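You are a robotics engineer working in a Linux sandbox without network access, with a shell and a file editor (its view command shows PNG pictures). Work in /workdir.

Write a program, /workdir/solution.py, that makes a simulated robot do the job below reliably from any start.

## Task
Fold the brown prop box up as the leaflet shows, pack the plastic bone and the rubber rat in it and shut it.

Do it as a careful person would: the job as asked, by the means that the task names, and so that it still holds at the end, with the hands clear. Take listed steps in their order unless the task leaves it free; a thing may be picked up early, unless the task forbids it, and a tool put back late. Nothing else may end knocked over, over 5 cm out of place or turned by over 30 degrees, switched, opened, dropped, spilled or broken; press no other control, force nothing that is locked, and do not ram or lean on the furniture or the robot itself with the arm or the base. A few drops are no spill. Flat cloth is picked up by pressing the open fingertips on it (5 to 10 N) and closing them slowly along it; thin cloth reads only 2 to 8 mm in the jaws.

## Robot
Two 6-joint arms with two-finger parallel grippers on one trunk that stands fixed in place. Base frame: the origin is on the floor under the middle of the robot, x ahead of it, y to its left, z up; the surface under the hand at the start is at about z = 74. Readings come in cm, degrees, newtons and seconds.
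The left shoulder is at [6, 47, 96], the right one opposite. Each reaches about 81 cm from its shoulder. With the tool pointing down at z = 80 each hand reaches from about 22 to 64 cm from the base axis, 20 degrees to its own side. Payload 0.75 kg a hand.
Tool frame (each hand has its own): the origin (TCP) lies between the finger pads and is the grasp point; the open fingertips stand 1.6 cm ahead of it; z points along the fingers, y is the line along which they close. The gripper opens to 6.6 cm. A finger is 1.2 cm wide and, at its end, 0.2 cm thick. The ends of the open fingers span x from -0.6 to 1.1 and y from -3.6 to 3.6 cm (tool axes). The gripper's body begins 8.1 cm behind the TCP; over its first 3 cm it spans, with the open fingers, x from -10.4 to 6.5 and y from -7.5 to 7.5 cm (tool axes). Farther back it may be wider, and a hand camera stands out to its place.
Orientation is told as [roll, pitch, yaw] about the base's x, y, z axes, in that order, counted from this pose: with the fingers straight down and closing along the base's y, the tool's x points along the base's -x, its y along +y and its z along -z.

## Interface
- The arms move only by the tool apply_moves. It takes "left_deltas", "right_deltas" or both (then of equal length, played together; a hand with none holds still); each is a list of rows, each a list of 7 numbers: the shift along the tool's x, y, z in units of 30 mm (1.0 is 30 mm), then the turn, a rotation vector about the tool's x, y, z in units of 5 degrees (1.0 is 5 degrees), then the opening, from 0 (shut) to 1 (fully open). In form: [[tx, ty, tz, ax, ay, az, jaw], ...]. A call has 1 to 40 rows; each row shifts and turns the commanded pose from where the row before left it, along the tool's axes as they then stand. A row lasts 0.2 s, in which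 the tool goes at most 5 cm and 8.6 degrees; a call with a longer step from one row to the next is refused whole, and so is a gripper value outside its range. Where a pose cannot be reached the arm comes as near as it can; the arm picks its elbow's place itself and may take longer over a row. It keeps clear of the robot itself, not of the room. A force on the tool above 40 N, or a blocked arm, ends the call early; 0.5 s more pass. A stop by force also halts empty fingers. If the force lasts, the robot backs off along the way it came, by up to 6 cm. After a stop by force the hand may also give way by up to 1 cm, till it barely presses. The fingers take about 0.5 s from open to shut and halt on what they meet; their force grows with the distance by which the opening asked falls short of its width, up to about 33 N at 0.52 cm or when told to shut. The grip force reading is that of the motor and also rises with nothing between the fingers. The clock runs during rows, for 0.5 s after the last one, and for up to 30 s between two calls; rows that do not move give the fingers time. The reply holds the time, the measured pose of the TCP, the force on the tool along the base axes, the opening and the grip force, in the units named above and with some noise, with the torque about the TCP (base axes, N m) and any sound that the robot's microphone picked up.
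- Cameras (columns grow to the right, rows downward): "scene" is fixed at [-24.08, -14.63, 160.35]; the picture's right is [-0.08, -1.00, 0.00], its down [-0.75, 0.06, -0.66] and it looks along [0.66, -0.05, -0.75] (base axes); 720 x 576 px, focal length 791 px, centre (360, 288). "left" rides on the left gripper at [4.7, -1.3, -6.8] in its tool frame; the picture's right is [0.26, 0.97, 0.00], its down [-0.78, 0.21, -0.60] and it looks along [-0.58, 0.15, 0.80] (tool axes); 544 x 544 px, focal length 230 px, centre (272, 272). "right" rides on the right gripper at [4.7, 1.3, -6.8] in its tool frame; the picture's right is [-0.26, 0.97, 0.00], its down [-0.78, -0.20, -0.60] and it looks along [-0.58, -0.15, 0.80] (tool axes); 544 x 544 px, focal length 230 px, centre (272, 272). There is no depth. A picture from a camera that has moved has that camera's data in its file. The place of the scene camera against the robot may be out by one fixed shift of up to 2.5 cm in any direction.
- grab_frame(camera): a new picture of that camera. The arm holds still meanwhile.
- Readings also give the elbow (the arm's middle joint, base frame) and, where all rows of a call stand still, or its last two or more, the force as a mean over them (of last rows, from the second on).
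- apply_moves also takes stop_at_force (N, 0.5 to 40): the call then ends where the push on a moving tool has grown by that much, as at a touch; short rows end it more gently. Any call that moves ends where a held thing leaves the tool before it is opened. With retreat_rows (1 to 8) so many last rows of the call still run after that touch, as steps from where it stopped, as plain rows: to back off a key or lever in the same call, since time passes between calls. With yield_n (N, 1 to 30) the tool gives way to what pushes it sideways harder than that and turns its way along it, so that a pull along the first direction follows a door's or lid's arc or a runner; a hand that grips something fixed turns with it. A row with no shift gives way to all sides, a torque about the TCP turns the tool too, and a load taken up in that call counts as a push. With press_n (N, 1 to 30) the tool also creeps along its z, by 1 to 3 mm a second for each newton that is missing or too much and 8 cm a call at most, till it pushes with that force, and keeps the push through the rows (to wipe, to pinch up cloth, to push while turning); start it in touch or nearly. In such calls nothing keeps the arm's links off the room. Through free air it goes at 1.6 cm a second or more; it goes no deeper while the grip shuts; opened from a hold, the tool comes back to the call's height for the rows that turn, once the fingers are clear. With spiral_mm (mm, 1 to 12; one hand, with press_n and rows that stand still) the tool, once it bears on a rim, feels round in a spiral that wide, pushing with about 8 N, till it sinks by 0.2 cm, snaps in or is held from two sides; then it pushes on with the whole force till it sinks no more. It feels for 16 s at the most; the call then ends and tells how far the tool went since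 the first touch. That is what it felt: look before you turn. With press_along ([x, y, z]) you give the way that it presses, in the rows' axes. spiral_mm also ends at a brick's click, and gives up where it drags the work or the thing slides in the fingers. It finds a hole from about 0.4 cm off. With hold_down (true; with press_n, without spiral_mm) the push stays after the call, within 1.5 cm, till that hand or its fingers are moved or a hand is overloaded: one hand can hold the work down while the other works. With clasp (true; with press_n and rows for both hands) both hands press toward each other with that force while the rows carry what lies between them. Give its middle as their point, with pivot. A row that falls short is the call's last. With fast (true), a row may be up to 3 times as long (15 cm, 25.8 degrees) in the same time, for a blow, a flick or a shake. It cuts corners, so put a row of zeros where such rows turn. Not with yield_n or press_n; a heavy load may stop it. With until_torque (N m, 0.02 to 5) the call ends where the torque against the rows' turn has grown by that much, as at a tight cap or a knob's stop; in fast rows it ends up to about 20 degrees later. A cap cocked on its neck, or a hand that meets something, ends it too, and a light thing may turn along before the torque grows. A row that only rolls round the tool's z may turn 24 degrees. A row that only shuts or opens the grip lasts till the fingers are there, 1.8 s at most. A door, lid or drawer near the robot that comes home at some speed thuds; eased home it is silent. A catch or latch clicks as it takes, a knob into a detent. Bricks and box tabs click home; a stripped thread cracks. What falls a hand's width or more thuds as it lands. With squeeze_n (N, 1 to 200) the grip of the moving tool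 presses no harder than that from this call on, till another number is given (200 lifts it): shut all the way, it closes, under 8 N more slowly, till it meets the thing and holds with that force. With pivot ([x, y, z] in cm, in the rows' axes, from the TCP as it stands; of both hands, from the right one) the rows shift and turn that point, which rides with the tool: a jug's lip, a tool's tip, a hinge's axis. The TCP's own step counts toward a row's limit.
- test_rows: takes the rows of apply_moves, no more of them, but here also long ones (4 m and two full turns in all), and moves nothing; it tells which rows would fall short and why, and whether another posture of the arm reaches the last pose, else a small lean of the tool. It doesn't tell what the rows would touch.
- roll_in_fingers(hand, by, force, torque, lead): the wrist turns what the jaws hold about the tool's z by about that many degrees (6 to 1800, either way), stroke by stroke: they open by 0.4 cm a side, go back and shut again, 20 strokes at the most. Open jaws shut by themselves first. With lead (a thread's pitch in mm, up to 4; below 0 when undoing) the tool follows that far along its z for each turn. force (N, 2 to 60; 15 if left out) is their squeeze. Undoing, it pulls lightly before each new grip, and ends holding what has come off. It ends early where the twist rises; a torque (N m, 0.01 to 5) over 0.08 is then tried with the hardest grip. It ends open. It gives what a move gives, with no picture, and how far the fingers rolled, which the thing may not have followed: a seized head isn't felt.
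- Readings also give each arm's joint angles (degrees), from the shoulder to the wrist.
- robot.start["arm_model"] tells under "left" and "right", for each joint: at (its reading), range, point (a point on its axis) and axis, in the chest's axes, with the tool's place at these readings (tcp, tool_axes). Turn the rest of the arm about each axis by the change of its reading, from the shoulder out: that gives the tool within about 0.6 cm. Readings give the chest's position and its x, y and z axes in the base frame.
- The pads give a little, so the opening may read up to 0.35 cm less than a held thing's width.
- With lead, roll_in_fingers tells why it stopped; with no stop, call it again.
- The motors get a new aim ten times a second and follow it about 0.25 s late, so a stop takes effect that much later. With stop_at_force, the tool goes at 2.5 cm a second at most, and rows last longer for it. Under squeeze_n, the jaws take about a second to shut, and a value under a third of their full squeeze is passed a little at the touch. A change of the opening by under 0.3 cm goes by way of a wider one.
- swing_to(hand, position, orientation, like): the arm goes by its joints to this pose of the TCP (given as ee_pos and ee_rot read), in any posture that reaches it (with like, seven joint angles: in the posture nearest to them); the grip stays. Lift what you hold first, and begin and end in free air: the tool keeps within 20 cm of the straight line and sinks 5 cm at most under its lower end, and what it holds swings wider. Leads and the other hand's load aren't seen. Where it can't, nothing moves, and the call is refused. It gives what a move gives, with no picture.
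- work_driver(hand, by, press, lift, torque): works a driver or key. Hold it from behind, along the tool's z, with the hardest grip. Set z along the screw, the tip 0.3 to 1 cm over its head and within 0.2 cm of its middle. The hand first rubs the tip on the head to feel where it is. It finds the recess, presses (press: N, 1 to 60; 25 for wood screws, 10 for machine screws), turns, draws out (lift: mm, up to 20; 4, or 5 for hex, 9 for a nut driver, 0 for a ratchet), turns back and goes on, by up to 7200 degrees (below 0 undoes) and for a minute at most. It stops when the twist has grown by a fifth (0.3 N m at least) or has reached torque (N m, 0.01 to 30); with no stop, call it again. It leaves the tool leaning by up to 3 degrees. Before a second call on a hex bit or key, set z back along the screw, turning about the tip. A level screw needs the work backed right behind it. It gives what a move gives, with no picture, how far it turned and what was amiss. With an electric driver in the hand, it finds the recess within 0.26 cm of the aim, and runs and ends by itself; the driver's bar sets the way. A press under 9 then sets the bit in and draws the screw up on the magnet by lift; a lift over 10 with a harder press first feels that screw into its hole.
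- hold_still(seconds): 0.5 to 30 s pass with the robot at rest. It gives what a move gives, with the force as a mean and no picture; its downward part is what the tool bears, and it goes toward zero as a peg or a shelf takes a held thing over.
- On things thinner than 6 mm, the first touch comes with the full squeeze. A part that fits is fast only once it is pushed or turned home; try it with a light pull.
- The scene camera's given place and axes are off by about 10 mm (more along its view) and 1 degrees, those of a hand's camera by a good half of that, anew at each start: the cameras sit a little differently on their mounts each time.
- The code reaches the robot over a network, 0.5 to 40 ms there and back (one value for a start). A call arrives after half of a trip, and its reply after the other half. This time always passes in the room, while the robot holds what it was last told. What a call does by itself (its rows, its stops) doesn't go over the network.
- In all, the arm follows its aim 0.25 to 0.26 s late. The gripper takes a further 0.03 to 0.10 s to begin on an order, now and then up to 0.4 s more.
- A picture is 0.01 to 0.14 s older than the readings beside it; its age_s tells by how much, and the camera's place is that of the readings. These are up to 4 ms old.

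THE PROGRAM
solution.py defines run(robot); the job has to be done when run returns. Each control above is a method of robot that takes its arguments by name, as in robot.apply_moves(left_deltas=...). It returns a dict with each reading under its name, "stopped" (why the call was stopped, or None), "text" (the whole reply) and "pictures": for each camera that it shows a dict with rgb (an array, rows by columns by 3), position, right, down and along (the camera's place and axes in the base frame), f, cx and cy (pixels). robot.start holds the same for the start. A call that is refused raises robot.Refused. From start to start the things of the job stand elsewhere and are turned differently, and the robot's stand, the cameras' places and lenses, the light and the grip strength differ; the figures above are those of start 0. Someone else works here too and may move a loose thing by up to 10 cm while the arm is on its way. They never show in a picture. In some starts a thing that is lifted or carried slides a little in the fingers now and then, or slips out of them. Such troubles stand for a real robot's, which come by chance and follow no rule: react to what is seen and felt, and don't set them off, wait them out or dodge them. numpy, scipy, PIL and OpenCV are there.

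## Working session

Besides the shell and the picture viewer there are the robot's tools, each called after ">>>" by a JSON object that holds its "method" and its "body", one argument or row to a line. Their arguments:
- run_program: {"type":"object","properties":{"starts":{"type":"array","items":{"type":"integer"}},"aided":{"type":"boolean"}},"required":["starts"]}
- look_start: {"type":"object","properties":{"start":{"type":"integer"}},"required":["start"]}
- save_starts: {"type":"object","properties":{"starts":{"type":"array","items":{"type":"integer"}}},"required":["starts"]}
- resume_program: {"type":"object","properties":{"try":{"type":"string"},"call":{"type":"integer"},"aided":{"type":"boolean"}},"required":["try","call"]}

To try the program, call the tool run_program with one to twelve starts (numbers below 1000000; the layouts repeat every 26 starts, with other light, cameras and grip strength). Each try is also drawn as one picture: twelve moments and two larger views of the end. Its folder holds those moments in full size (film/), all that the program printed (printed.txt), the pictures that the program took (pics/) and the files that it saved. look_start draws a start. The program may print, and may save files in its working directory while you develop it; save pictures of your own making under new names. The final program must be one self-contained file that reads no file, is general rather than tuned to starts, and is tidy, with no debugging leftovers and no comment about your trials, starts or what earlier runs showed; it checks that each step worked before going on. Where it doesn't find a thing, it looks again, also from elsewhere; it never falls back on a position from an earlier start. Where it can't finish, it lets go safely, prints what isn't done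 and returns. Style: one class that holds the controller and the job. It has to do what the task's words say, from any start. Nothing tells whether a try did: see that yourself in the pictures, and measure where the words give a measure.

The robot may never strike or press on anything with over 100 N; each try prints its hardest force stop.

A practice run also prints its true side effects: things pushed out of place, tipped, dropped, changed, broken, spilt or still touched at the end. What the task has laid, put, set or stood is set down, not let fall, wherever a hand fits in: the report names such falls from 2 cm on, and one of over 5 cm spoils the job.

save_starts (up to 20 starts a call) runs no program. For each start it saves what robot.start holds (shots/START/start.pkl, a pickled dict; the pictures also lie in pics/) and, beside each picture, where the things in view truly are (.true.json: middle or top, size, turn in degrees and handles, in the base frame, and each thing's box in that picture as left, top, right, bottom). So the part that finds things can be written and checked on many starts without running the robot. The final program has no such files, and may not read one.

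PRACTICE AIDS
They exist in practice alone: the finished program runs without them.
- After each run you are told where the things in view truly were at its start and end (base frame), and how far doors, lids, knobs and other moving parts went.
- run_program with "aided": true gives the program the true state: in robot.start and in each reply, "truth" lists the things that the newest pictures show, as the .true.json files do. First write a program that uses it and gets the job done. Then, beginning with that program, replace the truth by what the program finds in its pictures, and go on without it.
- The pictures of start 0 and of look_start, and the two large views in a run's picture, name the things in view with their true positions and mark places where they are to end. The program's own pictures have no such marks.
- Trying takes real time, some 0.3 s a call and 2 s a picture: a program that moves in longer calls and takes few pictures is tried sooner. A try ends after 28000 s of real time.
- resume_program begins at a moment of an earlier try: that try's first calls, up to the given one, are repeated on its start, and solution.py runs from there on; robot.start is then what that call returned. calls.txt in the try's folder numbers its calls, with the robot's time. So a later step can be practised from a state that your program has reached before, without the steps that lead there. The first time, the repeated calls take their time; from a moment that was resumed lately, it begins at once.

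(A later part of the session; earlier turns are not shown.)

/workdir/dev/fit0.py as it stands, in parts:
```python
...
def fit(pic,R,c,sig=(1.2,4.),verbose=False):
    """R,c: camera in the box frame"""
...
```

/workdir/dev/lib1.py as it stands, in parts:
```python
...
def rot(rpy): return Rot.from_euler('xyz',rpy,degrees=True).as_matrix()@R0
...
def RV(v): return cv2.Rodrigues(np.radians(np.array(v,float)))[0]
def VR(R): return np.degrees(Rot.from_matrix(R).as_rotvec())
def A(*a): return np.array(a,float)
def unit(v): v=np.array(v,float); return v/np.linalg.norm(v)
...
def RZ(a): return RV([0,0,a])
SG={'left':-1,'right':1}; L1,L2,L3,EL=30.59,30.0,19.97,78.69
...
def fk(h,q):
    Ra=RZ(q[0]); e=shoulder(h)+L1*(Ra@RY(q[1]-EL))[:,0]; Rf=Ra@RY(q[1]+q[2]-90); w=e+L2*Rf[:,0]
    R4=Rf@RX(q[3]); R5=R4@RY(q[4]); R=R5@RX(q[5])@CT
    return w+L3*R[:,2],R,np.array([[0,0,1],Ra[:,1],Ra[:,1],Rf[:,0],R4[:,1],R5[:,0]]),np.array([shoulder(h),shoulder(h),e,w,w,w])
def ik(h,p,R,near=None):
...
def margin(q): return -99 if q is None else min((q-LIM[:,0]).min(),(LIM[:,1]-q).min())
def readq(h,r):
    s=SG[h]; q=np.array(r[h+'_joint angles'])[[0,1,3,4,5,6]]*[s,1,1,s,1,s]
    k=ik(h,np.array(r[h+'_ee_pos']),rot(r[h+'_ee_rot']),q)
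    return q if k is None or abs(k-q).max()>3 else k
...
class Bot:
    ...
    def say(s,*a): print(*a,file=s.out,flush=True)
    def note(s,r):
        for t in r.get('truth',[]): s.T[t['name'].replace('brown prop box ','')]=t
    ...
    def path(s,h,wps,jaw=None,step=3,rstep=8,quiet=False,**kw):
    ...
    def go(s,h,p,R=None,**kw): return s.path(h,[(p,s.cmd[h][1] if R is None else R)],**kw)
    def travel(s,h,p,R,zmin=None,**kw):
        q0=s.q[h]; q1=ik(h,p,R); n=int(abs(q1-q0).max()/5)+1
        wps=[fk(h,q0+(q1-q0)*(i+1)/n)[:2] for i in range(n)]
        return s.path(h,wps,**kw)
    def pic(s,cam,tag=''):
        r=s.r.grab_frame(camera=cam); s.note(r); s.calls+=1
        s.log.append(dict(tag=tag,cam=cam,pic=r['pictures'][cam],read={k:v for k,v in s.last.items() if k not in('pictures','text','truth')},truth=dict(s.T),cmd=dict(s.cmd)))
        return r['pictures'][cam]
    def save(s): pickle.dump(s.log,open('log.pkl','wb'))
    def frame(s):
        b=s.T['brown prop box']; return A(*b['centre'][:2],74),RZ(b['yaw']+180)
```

```bash
cd /workdir; cat > dev/est0.py <<'E'
CAMP={'left':A(4.7,-1.3,-6.8),'right':A(4.7,1.3,-6.8)}
TIP=A(.25,0,1.6)
NA=30
ARM_SD=A(*[1,1,1,1.5,2.5,1.5],*[.5]*3,*[.6]*3,*[.08,.15,1,1],*[.3]*8,*[.15]*6)
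def arm_true(h,q,x,want_j=False):
    p,R,ax,pt=fk(h,q); n=np.cross; up=unit(pt[2]-pt[1])
    ms=[(0.8,pt[1]+up*21,1),(0.32,(pt[2]+pt[3])/2,2),(0.41,pt[3]-ax[3]*4,3),(0.72,p-R[:,2]*11.5,5)]
    tau=A(*[sum(m*.0981*ax[j]@n(c-pt[j],[0,0,-1]) for m,c,k in ms if k>=j) for j in range(1,5)])-[8,3.4,0,0]
    p,R,ax,pt=fk(h,q+x[:6])
    scr=lambda ax,pt:np.vstack([n(ax,p-pt).T*np.pi/180,np.array(ax).T])
    Jq=scr(ax,pt)
    Ja=scr(np.array([[1,0,0],[0,1,0],n(ax[0],ax[1]),up,n(up,ax[1]),n(ax[2],ax[3]),n(ax[3],ax[4]),n(ax[4],ax[5])]),pt[[0,0,1,2,2,2,3,3]])
    Jt=np.vstack([np.array([[1,0,0],[0,1,0],[0,0,1],up,ax[3],ax[1]]).T,np.zeros((3,6))])
    J=np.hstack([Jq,np.zeros((6,6)),Jq[:,1:5]*tau,Ja,Jt]); d=J[:,12:]@x[12:]
    return (p+d[:3],RV(d[3:])@R,J) if want_j else (p+d[:3],RV(d[3:])@R)
class Est:
    def __init__(s,o,yaw):
        s.x=np.zeros(2*NA+3); s.x[-3:]=[o[0],o[1],yaw]; s.P=np.diag(np.r_[ARM_SD,ARM_SD,.05,.05,.1]**2)
    def sl(s,h): return slice(0,NA) if h=='left' else slice(NA,2*NA)
    def box(s): return A(*s.x[-3:-1],74),RZ(s.x[-1])
    def camera(s,h,pic,read):
        x=s.x[s.sl(h)]; q=readq(h,read); p0,Rr=fk(h,q)[:2]; p,R,J=arm_true(h,q,x,True)
        Rc=np.array([pic['right'],pic['down'],pic['along']]).T
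        c=p+R@(Rr.T@(pic['position']-p0)+x[6:9]); Rc=R@RV(x[9:12])@Rr.T@Rc
        u,_,vt=np.linalg.svd(Rc); Rc=u@vt
        J[:3]+=np.cross(J[3:].T,c-p).T*np.pi/180; J[:3,6:9]=R; J[3:,9:12]=R
        o,F=s.box(); G=np.zeros((6,len(s.x))); G[:,s.sl(h)]=J
        G[0,-3]=G[1,-2]=G[5,-1]=-1; G[:3,-1]=-np.cross([0,0,1],c-o)*np.pi/180
        return Rc.T@F,F.T@(c-o),np.kron(np.eye(2),F.T)@G
    def update(s,h,pic,read):
        R,c,G=s.camera(h,pic,read); N=np.diag([.03**2]*3+[.07**2]*3)
        R1,c1,Hh,n,med=fit(pic,R,c)
        y=np.r_[c1-c,VR(R1.T@R)]
        if not n>80: return None
        Pi=np.diag([1/1.2**2]*3+[1/16]*3); C=np.linalg.inv(Hh+1e-3*np.eye(6)); y=C@(Hh+Pi)@y
        K=s.P@G.T@np.linalg.inv(G@s.P@G.T+C+N); s.x=s.x+K@y; s.P=s.P-K@G@s.P
        return n,y
def aim(z,y):
    z=unit(z); y=unit(y-z*(z@y)); return np.array([np.cross(y,z),y,z]).T
def lean(az,tilt): return A(np.sin(np.radians(tilt))*np.cos(np.radians(az)),np.sin(np.radians(tilt))*np.sin(np.radians(az)),-np.cos(np.radians(tilt)))
class Cal(Bot):
    def start_est(s):
        o,F=s.frame(); s.E=Est(o,s.T['brown prop box']['yaw']+180)
    def motor(s,h,p,R):
        x=s.E.x[s.E.sl(h)]; pm,Rm=p,R
        for i in range(3):
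            q=ik(h,pm,Rm,s.q[h])
            if q is None: s.say('no ik',h,p); break
            pt,Rt=arm_true(h,q,x); pm=pm+p-pt; Rm=R@Rt.T@Rm
        return pm,Rm
    def true(s,h): return arm_true(h,readq(h,s.last),s.E.x[s.E.sl(h)])
    def W(s,h,pb,Rb,pt=TIP):
        o,F=s.E.box(); R=F@Rb; return s.motor(h,o+F@A(*pb)-R@pt,R)
    def where(s,h,pt=TIP):
        o,F=s.E.box(); p,R=s.true(h); return F.T@(p+R@pt-o)
    def look(s,h):
        u=s.E.update(h,s.pic(h),s.last); s.say('look',h,u)
    def calibrate(s,h,n=7):
        o,F=s.E.box(); rng=np.random.default_rng(3); k=0
        while k<n:
            R=RV(rng.uniform(0,35)*unit([*rng.normal(size=2),0]))@rot([0,0,SG[h]*45+(k/(n-1)-.5)*200])
            look=R@A(-.35,0,.93)
            if look[2]>-.8: continue
            hgt=rng.uniform(8,14); tgt=o+F@A(rng.uniform(-8,4),rng.uniform(-10,12),0)
            p=tgt-look/abs(look[2])*hgt*.7; p[2]=74+hgt; q=ik(h,p,R)
            if margin(q)<8 or q[4]<25 or abs(q[3])>70 or q[2]<25 or p[0]<25: continue
            s.travel(h,p,R,jaw=1); s.look(h); k+=1
    def angles(s): return ' '.join(f"{''.join(w[0] for w in n.split())}={t['now']:.0f}" for n,t in s.T.items() if 'now' in t and abs(t['now'])>.5)+' box '+str(s.T['brown prop box']['centre'])+' '+str(s.T['brown prop box']['yaw'])+' t'+str(s.T['brown prop box']['tilt'])
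    def store(s): pickle.dump(dict(x=s.E.x,P=s.E.P,cmd=s.cmd,q=s.q,jaw=s.jaw,T=s.T,calls=s.calls),open(f'state{s.calls}.pkl','wb'))
    def load(s,f):
        d=pickle.load(open(f,'rb')); s.E=Est([0,0],0); s.E.x,s.E.P,s.cmd,s.q,s.jaw,s.calls=d['x'],d['P'],d['cmd'],d['q'],d['jaw'],d['calls']; s.T={**d['T'],**s.T}
    def to(s,h,pb,Rb,pt=TIP,fix=0,**kw):
        r=s.path(h,[s.W(h,pb,Rb,pt)],quiet=True,**kw)
        for i in range(fix):
            e=s.E.box()[1]@(A(*pb)-s.where(h,pt))
            if abs(e).max()<.07: break
            r=s.go(h,s.cmd[h][0]+e,quiet=True)
        s.say(f'#{s.calls}',h[0],'aim',A(*pb),'at',s.where(h,pt),'F',r[h+'_force'],s.angles())
        return r
E
cat > dev/e4.py <<'E'
def run(robot):
    b=Cal(robot); b.start_est()
    park={'left':A(28,34,102),'right':A(28,-42,102)}
    for h,oth in (('left','right'),('right','left')):
        b.travel(oth,park[oth],rot([0,0,0])); b.calibrate(h)
    b.travel('right',park['right'],rot([0,0,0]))
    b.pic('scene'); b.store()
    Rh=aim(lean(-80,35),A(1,0,0))
    b.travel('left',*b.W('left',(0,3,6),Rh),jaw=0)
    for z in (2,1,.6,.3,0,-.3,-.6,-.9,-1.2,-1.5): b.to('left',(0,3,z),Rh)
    b.store()
    Rr=aim(lean(20,20),A(1,0,0))
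    b.travel('right',*b.W('right',(-14,-4,6),Rr),jaw=0)
    for z in (2,1,.6,.3,0,-.3,-.6): b.to('right',(-14,-4,z),Rr)
    b.pic('right');b.pic('scene'); b.store()
    for x in (-13.6,-13.3,-13,-12.7,-12.4): b.to('right',(x,-4,-.4),Rr)
    b.pic('right')
    for a in range(0,131,10):
        r=4.6
        b.to('right',(-8.15-r*np.cos(np.radians(a)),-4,r*np.sin(np.radians(a))),Rr)
        if a%40==0: b.pic('right'); b.pic('scene')
    b.save()
E
cat > mk.sh <<'E'
#!/bin/sh
cat dev/lib1.py dev/model.py dev/fit0.py dev/est0.py "$@" | grep -v '^from model' > solution.py
E
chmod +x mk.sh; ./mk.sh dev/e4.py; python3 - <<'E'
exec(open('/workdir/solution.py').read())
for h,p,R in (('left',A(38.3,-1,74),aim(lean(-80,35),A(1,0,0))),('left',A(38.3,-1,74),aim(lean(-80,35),A(-1,0,0))),('right',A(24.3,-8,74),aim(lean(20,20),A(1,0,0))),('right',A(24.3,-8,74),aim(lean(20,20),A(-1,0,0)))):
    print(ik(h,p-R@TIP,R),R[:,0])
E
```

```text
[-50.07  45.36  89.09 -50.4   21.8   81.77] [ 0.    0.82 -0.57]
[-49.74  45.32  89.95 -52.15  21.47 -96.11] [-0.   -0.82  0.57]
[  72.58   30.91  113.61  -35.82   27.65 -165.39] [0.   0.99 0.12]
[ 72.8   31.34 112.46 -35.07  28.31  13.96] [-0.   -0.99 -0.12]
```

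```bash
cd /workdir; sed -i 's/Rh=aim(lean(-80,35),A(1,0,0))/Rh=aim(lean(-85,32),A(-1,0,0))/; s/Rr=aim(lean(20,20),A(1,0,0))/Rr=aim(lean(20,20),A(-1,0,0))/' dev/e4.py; ./mk.sh dev/e4.py
```

```text
(no output)
```

>>> {"method": "run_program", "body": {
  "starts": [1],
  "aided": true
}}

```text
start 1: the program ran to its end; ended at 88 s after 81 calls; force stops 0; side effects: prop box is still touched; picture: runs/007_start1/film.png
truly, at the start (base frame, cm): brown prop box middle [38.3, -3.8, 74.1], turned 178.0 degrees; plastic bone middle [53.4, 24.5, 75.2], turned -149.0 degrees; brown prop box inside top [38.3, -4.0, 74.3], turned 178.0 degrees; rubber rat middle [65.6, 14.7, 75.3], turned 86.0 degrees; brown prop box right side middle [27.7, -3.5, 74.1], turned to 0.0 degrees (shut 90.0, open 0.0); brown prop box right back ear middle [27.4, -14.6, 74.1], turned to 0.0 degrees (shut 90.0, open 0.0); brown prop box back wall middle [38.0, -14.9, 74.1], turned to -0.0 degrees (shut 90.0, open 0.0); brown prop box right front ear middle [28.0, 7.7, 74.1], turned to -0.0 degrees (shut 90.0, open 0.0); brown prop box front wall middle [38.6, 7.3, 74.1], turned to -0.0 degrees (shut 90.0, open 0.0); brown prop box right lid wing middle [28.1, -25.6, 74.1], turned to 0.0 degrees (shut 90.0, open 0.0); brown prop box wall top middle [38.6, 10.1, 74.1], turned to -0.0 degrees (shut 90.0, open 0.0); brown prop box lid middle [37.7, -25.5, 74.1], turned to 0.0 degrees (shut 90.0, open 0.0); brown prop box left side middle [48.9, -4.1, 74.1], turned to 0.0 degrees (shut 90.0, open 0.0); brown prop box left back ear middle [48.6, -15.1, 74.1], turned to 0.0 degrees (shut 90.0, open 0.0); brown prop box inner wall middle [38.7, 12.9, 74.1], turned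 to 0.0 degrees (shut 90.0, open 0.0); brown prop box left front ear middle [49.2, 7.2, 74.1], turned to -0.0 degrees (shut 90.0, open 0.0)
truly, at the end (base frame, cm): brown prop box middle [38.9, -4.7, 74.1], turned 178.0 degrees; plastic bone middle [53.4, 24.5, 75.2], turned -149.0 degrees; brown prop box inside top [38.9, -4.9, 74.3], turned 178.0 degrees; rubber rat middle [65.6, 14.7, 75.3], turned 86.0 degrees; brown prop box front wall middle [39.2, 6.4, 74.1], turned to 0.0 degrees (shut 90.0, open 0.0); brown prop box right side middle [28.2, -4.4, 74.2], turned to 0.1 degrees (shut 90.0, open 0.0); brown prop box wall top middle [39.3, 9.2, 74.2], turned to -0.0 degrees (shut 90.0, open 0.0); brown prop box right back ear middle [27.9, -15.4, 74.2], turned to 0.0 degrees (shut 90.0, open 0.0); brown prop box left side middle [49.5, -5.0, 74.1], turned to 0.0 degrees (shut 90.0, open 0.0); brown prop box back wall middle [38.5, -15.8, 74.1], turned to 0.0 degrees (shut 90.0, open 0.0); brown prop box inner wall middle [39.4, 12.0, 74.2], turned to -0.0 degrees (shut 90.0, open 0.0); brown prop box left front ear middle [49.8, 6.2, 74.2], turned to 0.0 degrees (shut 90.0, open 0.0); brown prop box right front ear middle [28.6, 6.9, 74.2], turned to 0.0 degrees (shut 90.0, open 0.0); brown prop box left back ear middle [49.1, -16.1, 74.2], turned to 0.0 degrees (shut 90.0, open 0.0); brown prop box right lid wing middle [28.6, -26.4, 74.2], turned to 0.0 degrees (shut 90.0, open 0.0); brown prop box lid middle [38.2, -26.4, 74.1], turned to -0.0 degrees (shut 90.0, open 0.0)
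truly, parts that move: brown prop box right side turns from 90 (shut) to 0 (open) degrees: 0 at the start, 0 to 0.1 on the way, 0.1 at the end; brown prop box right back ear turns from 90 (shut) to 0 (open) degrees: 0 at the start, 0 to 0 on the way, 0 at the end; brown prop box back wall turns from 90 (shut) to 0 (open) degrees: -0 at the start, -0 to -0 on the way, 0 at the end; brown prop box right front ear turns from 90 (shut) to 0 (open) degrees: -0 at the start, -0 to -0 on the way, 0 at the end; brown prop box front wall turns from 90 (shut) to 0 (open) degrees: -0 at the start, -0 to -0 on the way, 0 at the end; brown prop box right lid wing turns from 90 (shut) to 0 (open) degrees: 0 at the start, 0 to 0 on the way, 0 at the end; brown prop box wall top turns from 90 (shut) to 0 (open) degrees: -0 at the start, -0 to -0 on the way, -0 at the end; brown prop box lid turns from 90 (shut) to 0 (open) degrees: 0 at the start, 0 to 0 on the way, -0 at the end
```

```bash
cd /workdir; d=$(ls -d runs/* | tail -1); grep -v '^#.* [lr] cmd.*\] $' $d/log.txt | cut -c1-250 | tail -52
```

```text
#36 l aim [0.  3.  0.6] at [0.14 3.22 0.98] F [-8.3, 9.5, 6.1]  box [38.3, -3.8, 74.1] 178.0 t0
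#37 l aim [0.  3.  0.3] at [0.15 3.21 0.73] F [-9.0, 9.1, 7.6]  box [38.3, -3.8, 74.1] 178.0 t0
#38 l aim [0. 3. 0.] at [0.19 3.14 0.71] F [-10.4, 11.4, 9.6]  box [38.3, -3.9, 74.1] 178.0 t0
#39 l aim [ 0.   3.  -0.3] at [0.39 2.91 0.7 ] F [-8.5, 11.7, 11.6]  box [38.4, -4.1, 74.1] 178.0 t0
#40 l aim [ 0.   3.  -0.6] at [0.42 2.87 0.71] F [-10.6, 11.1, 13.9]  box [38.5, -4.1, 74.1] 178.0 t0
#41 l aim [ 0.   3.  -0.9] at [0.52 2.72 0.7 ] F [-10.9, 12.3, 16.2]  box [38.6, -4.3, 74.1] 178.0 t0
#42 l aim [ 0.   3.  -1.2] at [0.61 2.59 0.69] F [-11.1, 13.0, 17.7]  box [38.7, -4.4, 74.1] 178.0 t0
#43 l aim [ 0.   3.  -1.5] at [0.7  2.48 0.71] F [-10.1, 12.3, 20.2]  box [38.7, -4.5, 74.1] 178.0 t0
#44 68.5 r cmd [23.04 -6.63 81.63] err [ 0.77 -0.64  0.98] [-0.1 -0.1 -1.9] F [-1.9, -11.5, 4.3] ["right hand out of reach, approached as far as the arm can: row 23 (row 23: the arm would meet the robot's body; short by 0.8 cm and 1.0 degrees)"]
#45 69.4 r cmd [22.97 -6.63 77.61] err [0.38 0.06 1.55] [ 0.3 -0.1 -0.5] F [-1.7, -7.9, 5.0] ["right hand out of reach, approached as far as the arm can: row 2 (row 2: the arm would meet the robot's body; short by 1.6 cm and 1.0 degrees)"]
#45 r aim [-14.  -4.   2.] at [-13.65  -3.93   3.54] F [-1.7, -7.9, 5.0]  box [38.8, -4.6, 74.1] 178.0 t0
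#46 70.1 r cmd [22.95 -6.64 76.61] err [0.4  0.09 2.54] [ 0.3 -0.2 -0.5] F [-1.1, -7.1, 6.2] ["right hand out of reach, approached as far as the arm can: row 1 (row 1: the arm would meet the robot's body; short by 2.6 cm and 1.0 degrees)"]
#46 r aim [-14.  -4.   1.] at [-13.65  -3.91   3.53] F [-1.1, -7.1, 6.2]  box [38.8, -4.6, 74.1] 178.0 t0
#47 70.9 r cmd [22.94 -6.64 76.21] err [0.4  0.1  2.94] [ 0.3 -0.2 -0.5] F [-1.3, -6.1, 5.8] ["right hand out of reach, approached as far as the arm can: row 1 (row 1: the arm would meet the robot's body; short by 2.9 cm and 1.0 degrees)"]
#47 r aim [-14.   -4.    0.6] at [-13.66  -3.9    3.53] F [-1.3, -6.1, 5.8]  box [38.8, -4.6, 74.1] 178.0 t0
#48 71.6 r cmd [22.94 -6.64 75.91] err [0.4  0.11 3.23] [ 0.3 -0.2 -0.5] F [-1.0, -6.2, 4.8] ["right hand out of reach, approached as far as the arm can: row 1 (row 1: the arm would meet the robot's body; short by 1.7 cm and 0.0 degrees)"]
#48 r aim [-14.   -4.    0.3] at [-13.66  -3.89   3.52] F [-1.0, -6.2, 4.8]  box [38.8, -4.6, 74.1] 178.0 t0
#49 72.4 r cmd [22.93 -6.64 75.61] err [0.41 0.12 3.52] [ 0.3 -0.2 -0.5] F [-1.6, -5.7, 4.3] ["right hand out of reach, approached as far as the arm can: row 1 (row 1: the arm would meet the robot's body; short by 1.8 cm and 0.0 degrees)"]
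#49 r aim [-14.  -4.   0.] at [-13.66  -3.88   3.51] F [-1.6, -5.7, 4.3]  box [38.8, -4.6, 74.1] 178.0 t0
#50 73.1 r cmd [22.93 -6.64 75.3 ] err [0.4  0.13 3.83] [ 0.4 -0.2 -0.4] F [-2.0, -5.3, 4.2] ["right hand out of reach, approached as far as the arm can: row 1 (row 1: the arm would meet the robot's body; short by 1.9 cm and 0.0 degrees)"]
#50 r aim [-14.   -4.   -0.3] at [-13.67  -3.86   3.51] F [-2.0, -5.3, 4.2]  box [38.8, -4.6, 74.1] 178.0 t0
#51 73.8 r cmd [22.92 -6.64 75.  ] err [0.41 0.13 4.13] [ 0.4 -0.3 -0.4] F [-1.4, -6.2, 4.4] ["right hand out of reach, approached as far as the arm can: row 1 (row 1: the arm would meet the robot's body; short by 2.1 cm and 0.0 degrees)"]
#51 r aim [-14.   -4.   -0.6] at [-13.67  -3.86   3.51] F [-1.4, -6.2, 4.4]  box [38.8, -4.6, 74.1] 178.0 t0
#54 74.7 r cmd [23.33 -6.65 75.21] err [0.   0.15 3.91] [ 0.4 -0.2 -0.4] F [-0.9, -5.8, 4.3] ["right hand out of reach, approached as far as the arm can: row 1 (row 1: the arm would meet the robot's body; short by 2.0 cm and 0.0 degrees)"]
#54 r aim [-13.6  -4.   -0.4] at [-13.67  -3.85   3.5 ] F [-0.9, -5.8, 4.3]  box [38.8, -4.6, 74.1] 178.0 t0
#55 75.4 r cmd [23.63 -6.65 75.21] err [-0.3   0.16  3.91] [ 0.4 -0.2 -0.4] F [-1.1, -4.8, 4.3] ["right hand out of reach, approached as far as the arm can: row 1 (row 1: the arm would meet the robot's body; short by 1.9 cm and 0.0 degrees)"]
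#55 r aim [-13.3  -4.   -0.4] at [-13.67  -3.84   3.5 ] F [-1.1, -4.8, 4.3]  box [38.8, -4.6, 74.1] 178.0 t0
#56 76.2 r cmd [23.94 -6.66 75.21] err [-0.62  0.18  3.91] [ 0.4 -0.2 -0.4] F [-1.5, -4.7, 4.5] ["right hand out of reach, approached as far as the arm can: row 1 (row 1: the arm would meet the robot's body; short by 1.9 cm and 0.0 degrees)"]
#56 r aim [-13.   -4.   -0.4] at [-13.68  -3.83   3.5 ] F [-1.5, -4.7, 4.5]  box [38.8, -4.7, 74.1] 178.0 t0
#57 76.9 r cmd [24.24 -6.66 75.21] err [-0.92  0.18  3.9 ] [ 0.4 -0.2 -0.4] F [-0.6, -3.8, 4.4] ["right hand out of reach, approached as far as the arm can: row 1 (row 1: the arm would meet the robot's body; short by 2.0 cm and 0.0 degrees)"]
#57 r aim [-12.7  -4.   -0.4] at [-13.68  -3.83   3.49] F [-0.6, -3.8, 4.4]  box [38.8, -4.7, 74.1] 178.0 t0
#58 77.6 r cmd [24.54 -6.67 75.21] err [-1.22  0.2   3.9 ] [ 0.4 -0.2 -0.4] F [-0.3, -4.6, 4.5] ["right hand out of reach, approached as far as the arm can: row 1 (row 1: the arm would meet the robot's body; short by 2.0 cm and 0.0 degrees)"]
#58 r aim [-12.4  -4.   -0.4] at [-13.68  -3.82   3.49] F [-0.3, -4.6, 4.5]  box [38.8, -4.7, 74.1] 178.0 t0
#60 78.4 r cmd [24.2  -6.66 75.61] err [-0.88  0.19  3.49] [ 0.4 -0.2 -0.4] F [-1.4, -4.2, 3.9] ["right hand out of reach, approached as far as the arm can: row 1 (row 1: the arm would meet the robot's body; short by 1.8 cm and 0.0 degrees)"]
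#60 r aim [-12.75  -4.     0.  ] at [-13.68  -3.82   3.48] F [-1.4, -4.2, 3.9]  box [38.8, -4.7, 74.1] 178.0 t0
#63 79.2 r cmd [24.28 -6.66 76.41] err [-0.95  0.21  2.67] [ 0.4 -0.1 -0.4] F [-1.0, -3.8, 4.3] ["right hand out of reach, approached as far as the arm can: row 1 (row 1: the arm would meet the robot's body; short by 2.9 cm and 1.0 degrees)"]
#63 r aim [-12.68  -4.     0.8 ] at [-13.67  -3.8    3.46] F [-1.0, -3.8, 4.3]  box [38.8, -4.7, 74.1] 178.0 t0
#64 80.0 r cmd [24.51 -6.67 77.19] err [-1.18  0.22  1.89] [ 0.4 -0.1 -0.4] F [-0.9, -3.6, 4.2] ["right hand out of reach, approached as far as the arm can: row 1 (row 1: the arm would meet the robot's body; short by 2.3 cm and 1.0 degrees)"]
#64 r aim [-12.47  -4.     1.57] at [-13.67  -3.8    3.46] F [-0.9, -3.6, 4.2]  box [38.8, -4.7, 74.1] 178.0 t0
#65 80.7 r cmd [24.86 -6.67 77.92] err [-1.53  0.23  1.15] [ 0.4 -0.  -0.4] F [-0.7, -4.6, 3.4] ["right hand out of reach, approached as far as the arm can: row 1 (row 1: the arm would meet the robot's body; short by 1.9 cm and 1.0 degrees)"]
#65 r aim [-12.13  -4.     2.3 ] at [-13.67  -3.79   3.45] F [-0.7, -4.6, 3.4]  box [38.8, -4.7, 74.1] 178.0 t0
#66 81.4 r cmd [25.34 -6.68 78.58] err [-2.01  0.24  0.49] [ 0.4  0.  -0.4] F [-0.3, -3.9, 3.4] ["right hand out of reach, approached as far as the arm can: row 1 (row 1: the arm would meet the robot's body; short by 2.1 cm and 1.0 degrees)"]
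#66 r aim [-11.67  -4.     2.96] at [-13.67  -3.79   3.45] F [-0.3, -3.9, 3.4]  box [38.8, -4.7, 74.1] 178.0 t0
#69 r aim [-11.11  -4.     3.52] at [-11.53  -4.12   3.59] F [-4.0, -10.8, 4.2]  box [38.8, -4.7, 74.1] 178.0 t0
#70 r aim [-10.45  -4.     3.98] at [-10.85  -4.03   3.87] F [-4.3, -10.8, 1.1]  box [38.8, -4.7, 74.1] 178.0 t0
#71 r aim [-9.72 -4.    4.32] at [-10.06  -4.12   4.1 ] F [-4.3, -10.2, 1.4]  box [38.9, -4.7, 74.1] 178.0 t0
#72 r aim [-8.95 -4.    4.53] at [-9.28 -4.04  4.39] F [-5.0, -10.5, 1.0]  box [38.9, -4.7, 74.1] 178.0 t0
#75 r aim [-8.15 -4.    4.6 ] at [-8.49 -3.97  4.71] F [-6.0, -11.4, 2.9]  box [38.9, -4.7, 74.1] 178.0 t0
#76 r aim [-7.35 -4.    4.53] at [-7.68 -4.09  4.59] F [-5.8, -11.8, 3.7]  box [38.9, -4.7, 74.1] 178.0 t0
#77 r aim [-6.58 -4.    4.32] at [-6.85 -4.1   4.4 ] F [-5.3, -11.1, 5.0]  box [38.9, -4.7, 74.1] 178.0 t0
#78 r aim [-5.85 -4.    3.98] at [-6.19 -4.07  3.97] F [-6.4, -11.1, 4.9]  box [38.9, -4.7, 74.1] 178.0 t0
#81 r aim [-5.19 -4.    3.52] at [-5.6  -4.09  3.52] F [-6.5, -11.1, 4.5]  box [38.9, -4.7, 74.1] 178.0 t0
```

```bash
cd /workdir; for r in runs/006_start1 runs/006_start16 runs/007_start1; do echo $r; ls -l --time-style=full-iso $r $r/pics | awk '{print $7,$9}' | sort | grep . | sed -n '3p;4p;10p;$p' ; ls -l --time-style=full-iso $r | awk '{print $7,$9}'| tr '\n' ';'; echo; done; ls -l --time-style=full-iso runs/007_start1/pics/*.png | awk '{print substr($7,1,10),substr($9,22)}' | tr '\n' ';'; top -bn1 | head -12
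```

```text
runs/006_start1
 
 
00:00:00.000000000 000_scene.json
18:27:59.919080392 fit.pkl
 ;00:00:00.000000000 calls.txt;18:27:03.963774634 film;00:00:00.000000000 film.png;18:27:59.919080392 fit.pkl;18:26:47.439774030 log.pkl;18:26:47.398350625 log.txt;18:26:42.915919822 pics;18:18:11.637761876 printed.txt;18:18:11.113966968 solution.py;
runs/006_start16
 
 
00:00:00.000000000 000_scene.json
18:28:10.002429431 fit.pkl
 ;00:00:00.000000000 calls.txt;18:26:25.447773227 film;00:00:00.000000000 film.png;18:28:10.002429431 fit.pkl;18:26:09.143772631 log.pkl;18:26:09.012448153 log.txt;18:26:03.282966074 pics;18:18:11.559755175 printed.txt;18:18:11.044248832 solution.py;
runs/007_start1
 
 
00:00:00.000000000 000_scene.json
18:33:35.523788945 film
 ;00:00:00.000000000 calls.txt;18:33:35.523788945 film;00:00:00.000000000 film.png;18:33:14.983788195 log.pkl;18:33:14.973217103 log.txt;18:33:13.973284133 pics;18:31:16.320304616 printed.txt;18:31:15.787422578 solution.py;18:32:14.989307189 state32.pkl;18:32:32.363557743 state43.pkl;18:32:47.693360979 state53.pkl;
00:00:00.0 000_left.png;00:00:00.0 000_right.png;00:00:00.0 000_scene.png;00:00:00.0 004_left.png;00:00:00.0 006_left.png;00:00:00.0 008_left.png;00:00:00.0 011_left.png;00:00:00.0 013_left.png;00:00:00.0 015_left.png;00:00:00.0 018_left.png;00:00:00.0 022_right.png;00:00:00.0 024_right.png;00:00:00.0 026_right.png;00:00:00.0 029_right.png;00:00:00.0 031_right.png;00:00:00.0 033_right.png;00:00:00.0 036_right.png;00:00:00.0 038_scene.png;00:00:00.0 062_right.png;00:00:00.0 063_scene.png;00:00:00.0 069_right.png;00:00:00.0 071_right.png;00:00:00.0 072_scene.png;00:00:00.0 077_right.png;00:00:00.0 078_scene.png;00:00:00.0 083_right.png;00:00:00.0 084_scene.png;00:00:00.0 089_right.png;00:00:00.0 090_scene.png;top - 18:33:58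 up 38 min,  0 users,  load average: 0.01, 0.07, 0.04
Tasks: 81 total, 1 running, 80 sleep, 0 d-sleep, 0 stopped, 0 zombie
%Cpu(s):  0.0 us,  0.0 sy,  0.0 ni, 97.7 id,  2.3 wa,  0.0 hi,  0.0 si,  0.0 st 
MiB Mem :   3984.7 total,   3592.5 free,    344.1 used,    268.1 buff/cache     
MiB Swap:      0.0 total,      0.0 free,      0.0 used.   3640.6 avail Mem 

  PID USER      PR  NI    VIRT    RES    SHR S  %CPU  %MEM     TIME+ COMMAND
    1 root      10 -10   64820  12632   9888 S   0.0   0.3   0:08.68 process_a+
    2 root      20   0       0      0      0 S   0.0   0.0   0:00.00 kthreadd
    3 root      20   0       0      0      0 S   0.0   0.0   0:00.00 pool_work+
    4 root       0 -20       0      0      0 I   0.0   0.0   0:00.00 kworker/R+
    5 root       0 -20       0      0      0 I   0.0   0.0   0:00.00 kworker/R+
```

```bash
cd /workdir; cat >> dev/est0.py <<'E'
def variant():
    d=os.path.dirname(os.getcwd()); n=os.path.basename(os.getcwd())
    return int(n.split('start')[1].split('_')[0])//26
E
cat > dev/e5.py <<'E'
def run(robot):
    b=Cal(robot); b.start_est(); v=variant()
    park={'left':A(28,34,102),'right':A(28,-42,102)}
    for h,oth in (('left','right'),('right','left')):
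        b.travel(oth,park[oth],rot([0,0,0])); b.calibrate(h,5)
    b.travel('right',park['right'],rot([0,0,0]))
    b.pic('scene'); b.store()
    Rh=aim(lean(-80,32),A(-1,0,0))
    b.travel('left',*b.W('left',(1,4,6),Rh),jaw=0)
    b.to('left',(1,4,1.2),Rh); b.to('left',(1-.5,4.7,-1.2),Rh,step=.5)
    t=b.T['brown prop box']; b.E.x[-3:-1]=t['centre'][:2]
    jaw,tilt=[(0,20),(0,0),(.5,10),(.5,22),(.5,35),(0,35)][v]
    pt=A(.25,3.3*jaw if jaw else -.2,1.6)
    Rr=aim(lean(0,tilt),A(-1,0,0))
    b.travel('right',*b.W('right',(-14,-4,6),Rr,pt),jaw=jaw)
    b.to('right',(-14,-4,1),Rr,pt,fix=1); b.to('right',(-14,-4,-.6),Rr,pt,step=.5)
    b.pic('right');b.pic('scene'); b.store()
    for x in (-13.2,-12.8,-12.5): b.to('right',(x,-4,-.5),Rr,pt)
    b.pic('right')
    P=lambda a,r:(-8.15-r*np.cos(np.radians(a)),-4,r*np.sin(np.radians(a)))
    for a in (0,5,10,15,20,30,40): b.to('right',P(a,4.35),Rr,pt)
    b.pic('right'); b.pic('scene')
    for a in (60,90,110,130):
        b.to('right',P(a-15,4),Rr,pt,step=1); b.to('right',P(a,4),Rr,pt,step=1); b.to('right',P(a,4),Rr,pt,step=1); b.to('right',P(a-30,4),Rr,pt,step=1);  b.to('right',P(max(a-70,10),4.2),Rr,pt,step=1)
    b.last=robot.hold_still(seconds=10); b.note(b.last); b.say(b.angles())
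    b.pic('right'); b.pic('scene'); b.pic('left')
    b.save()
E
./mk.sh dev/e5.py
```

```text
(no output)
```

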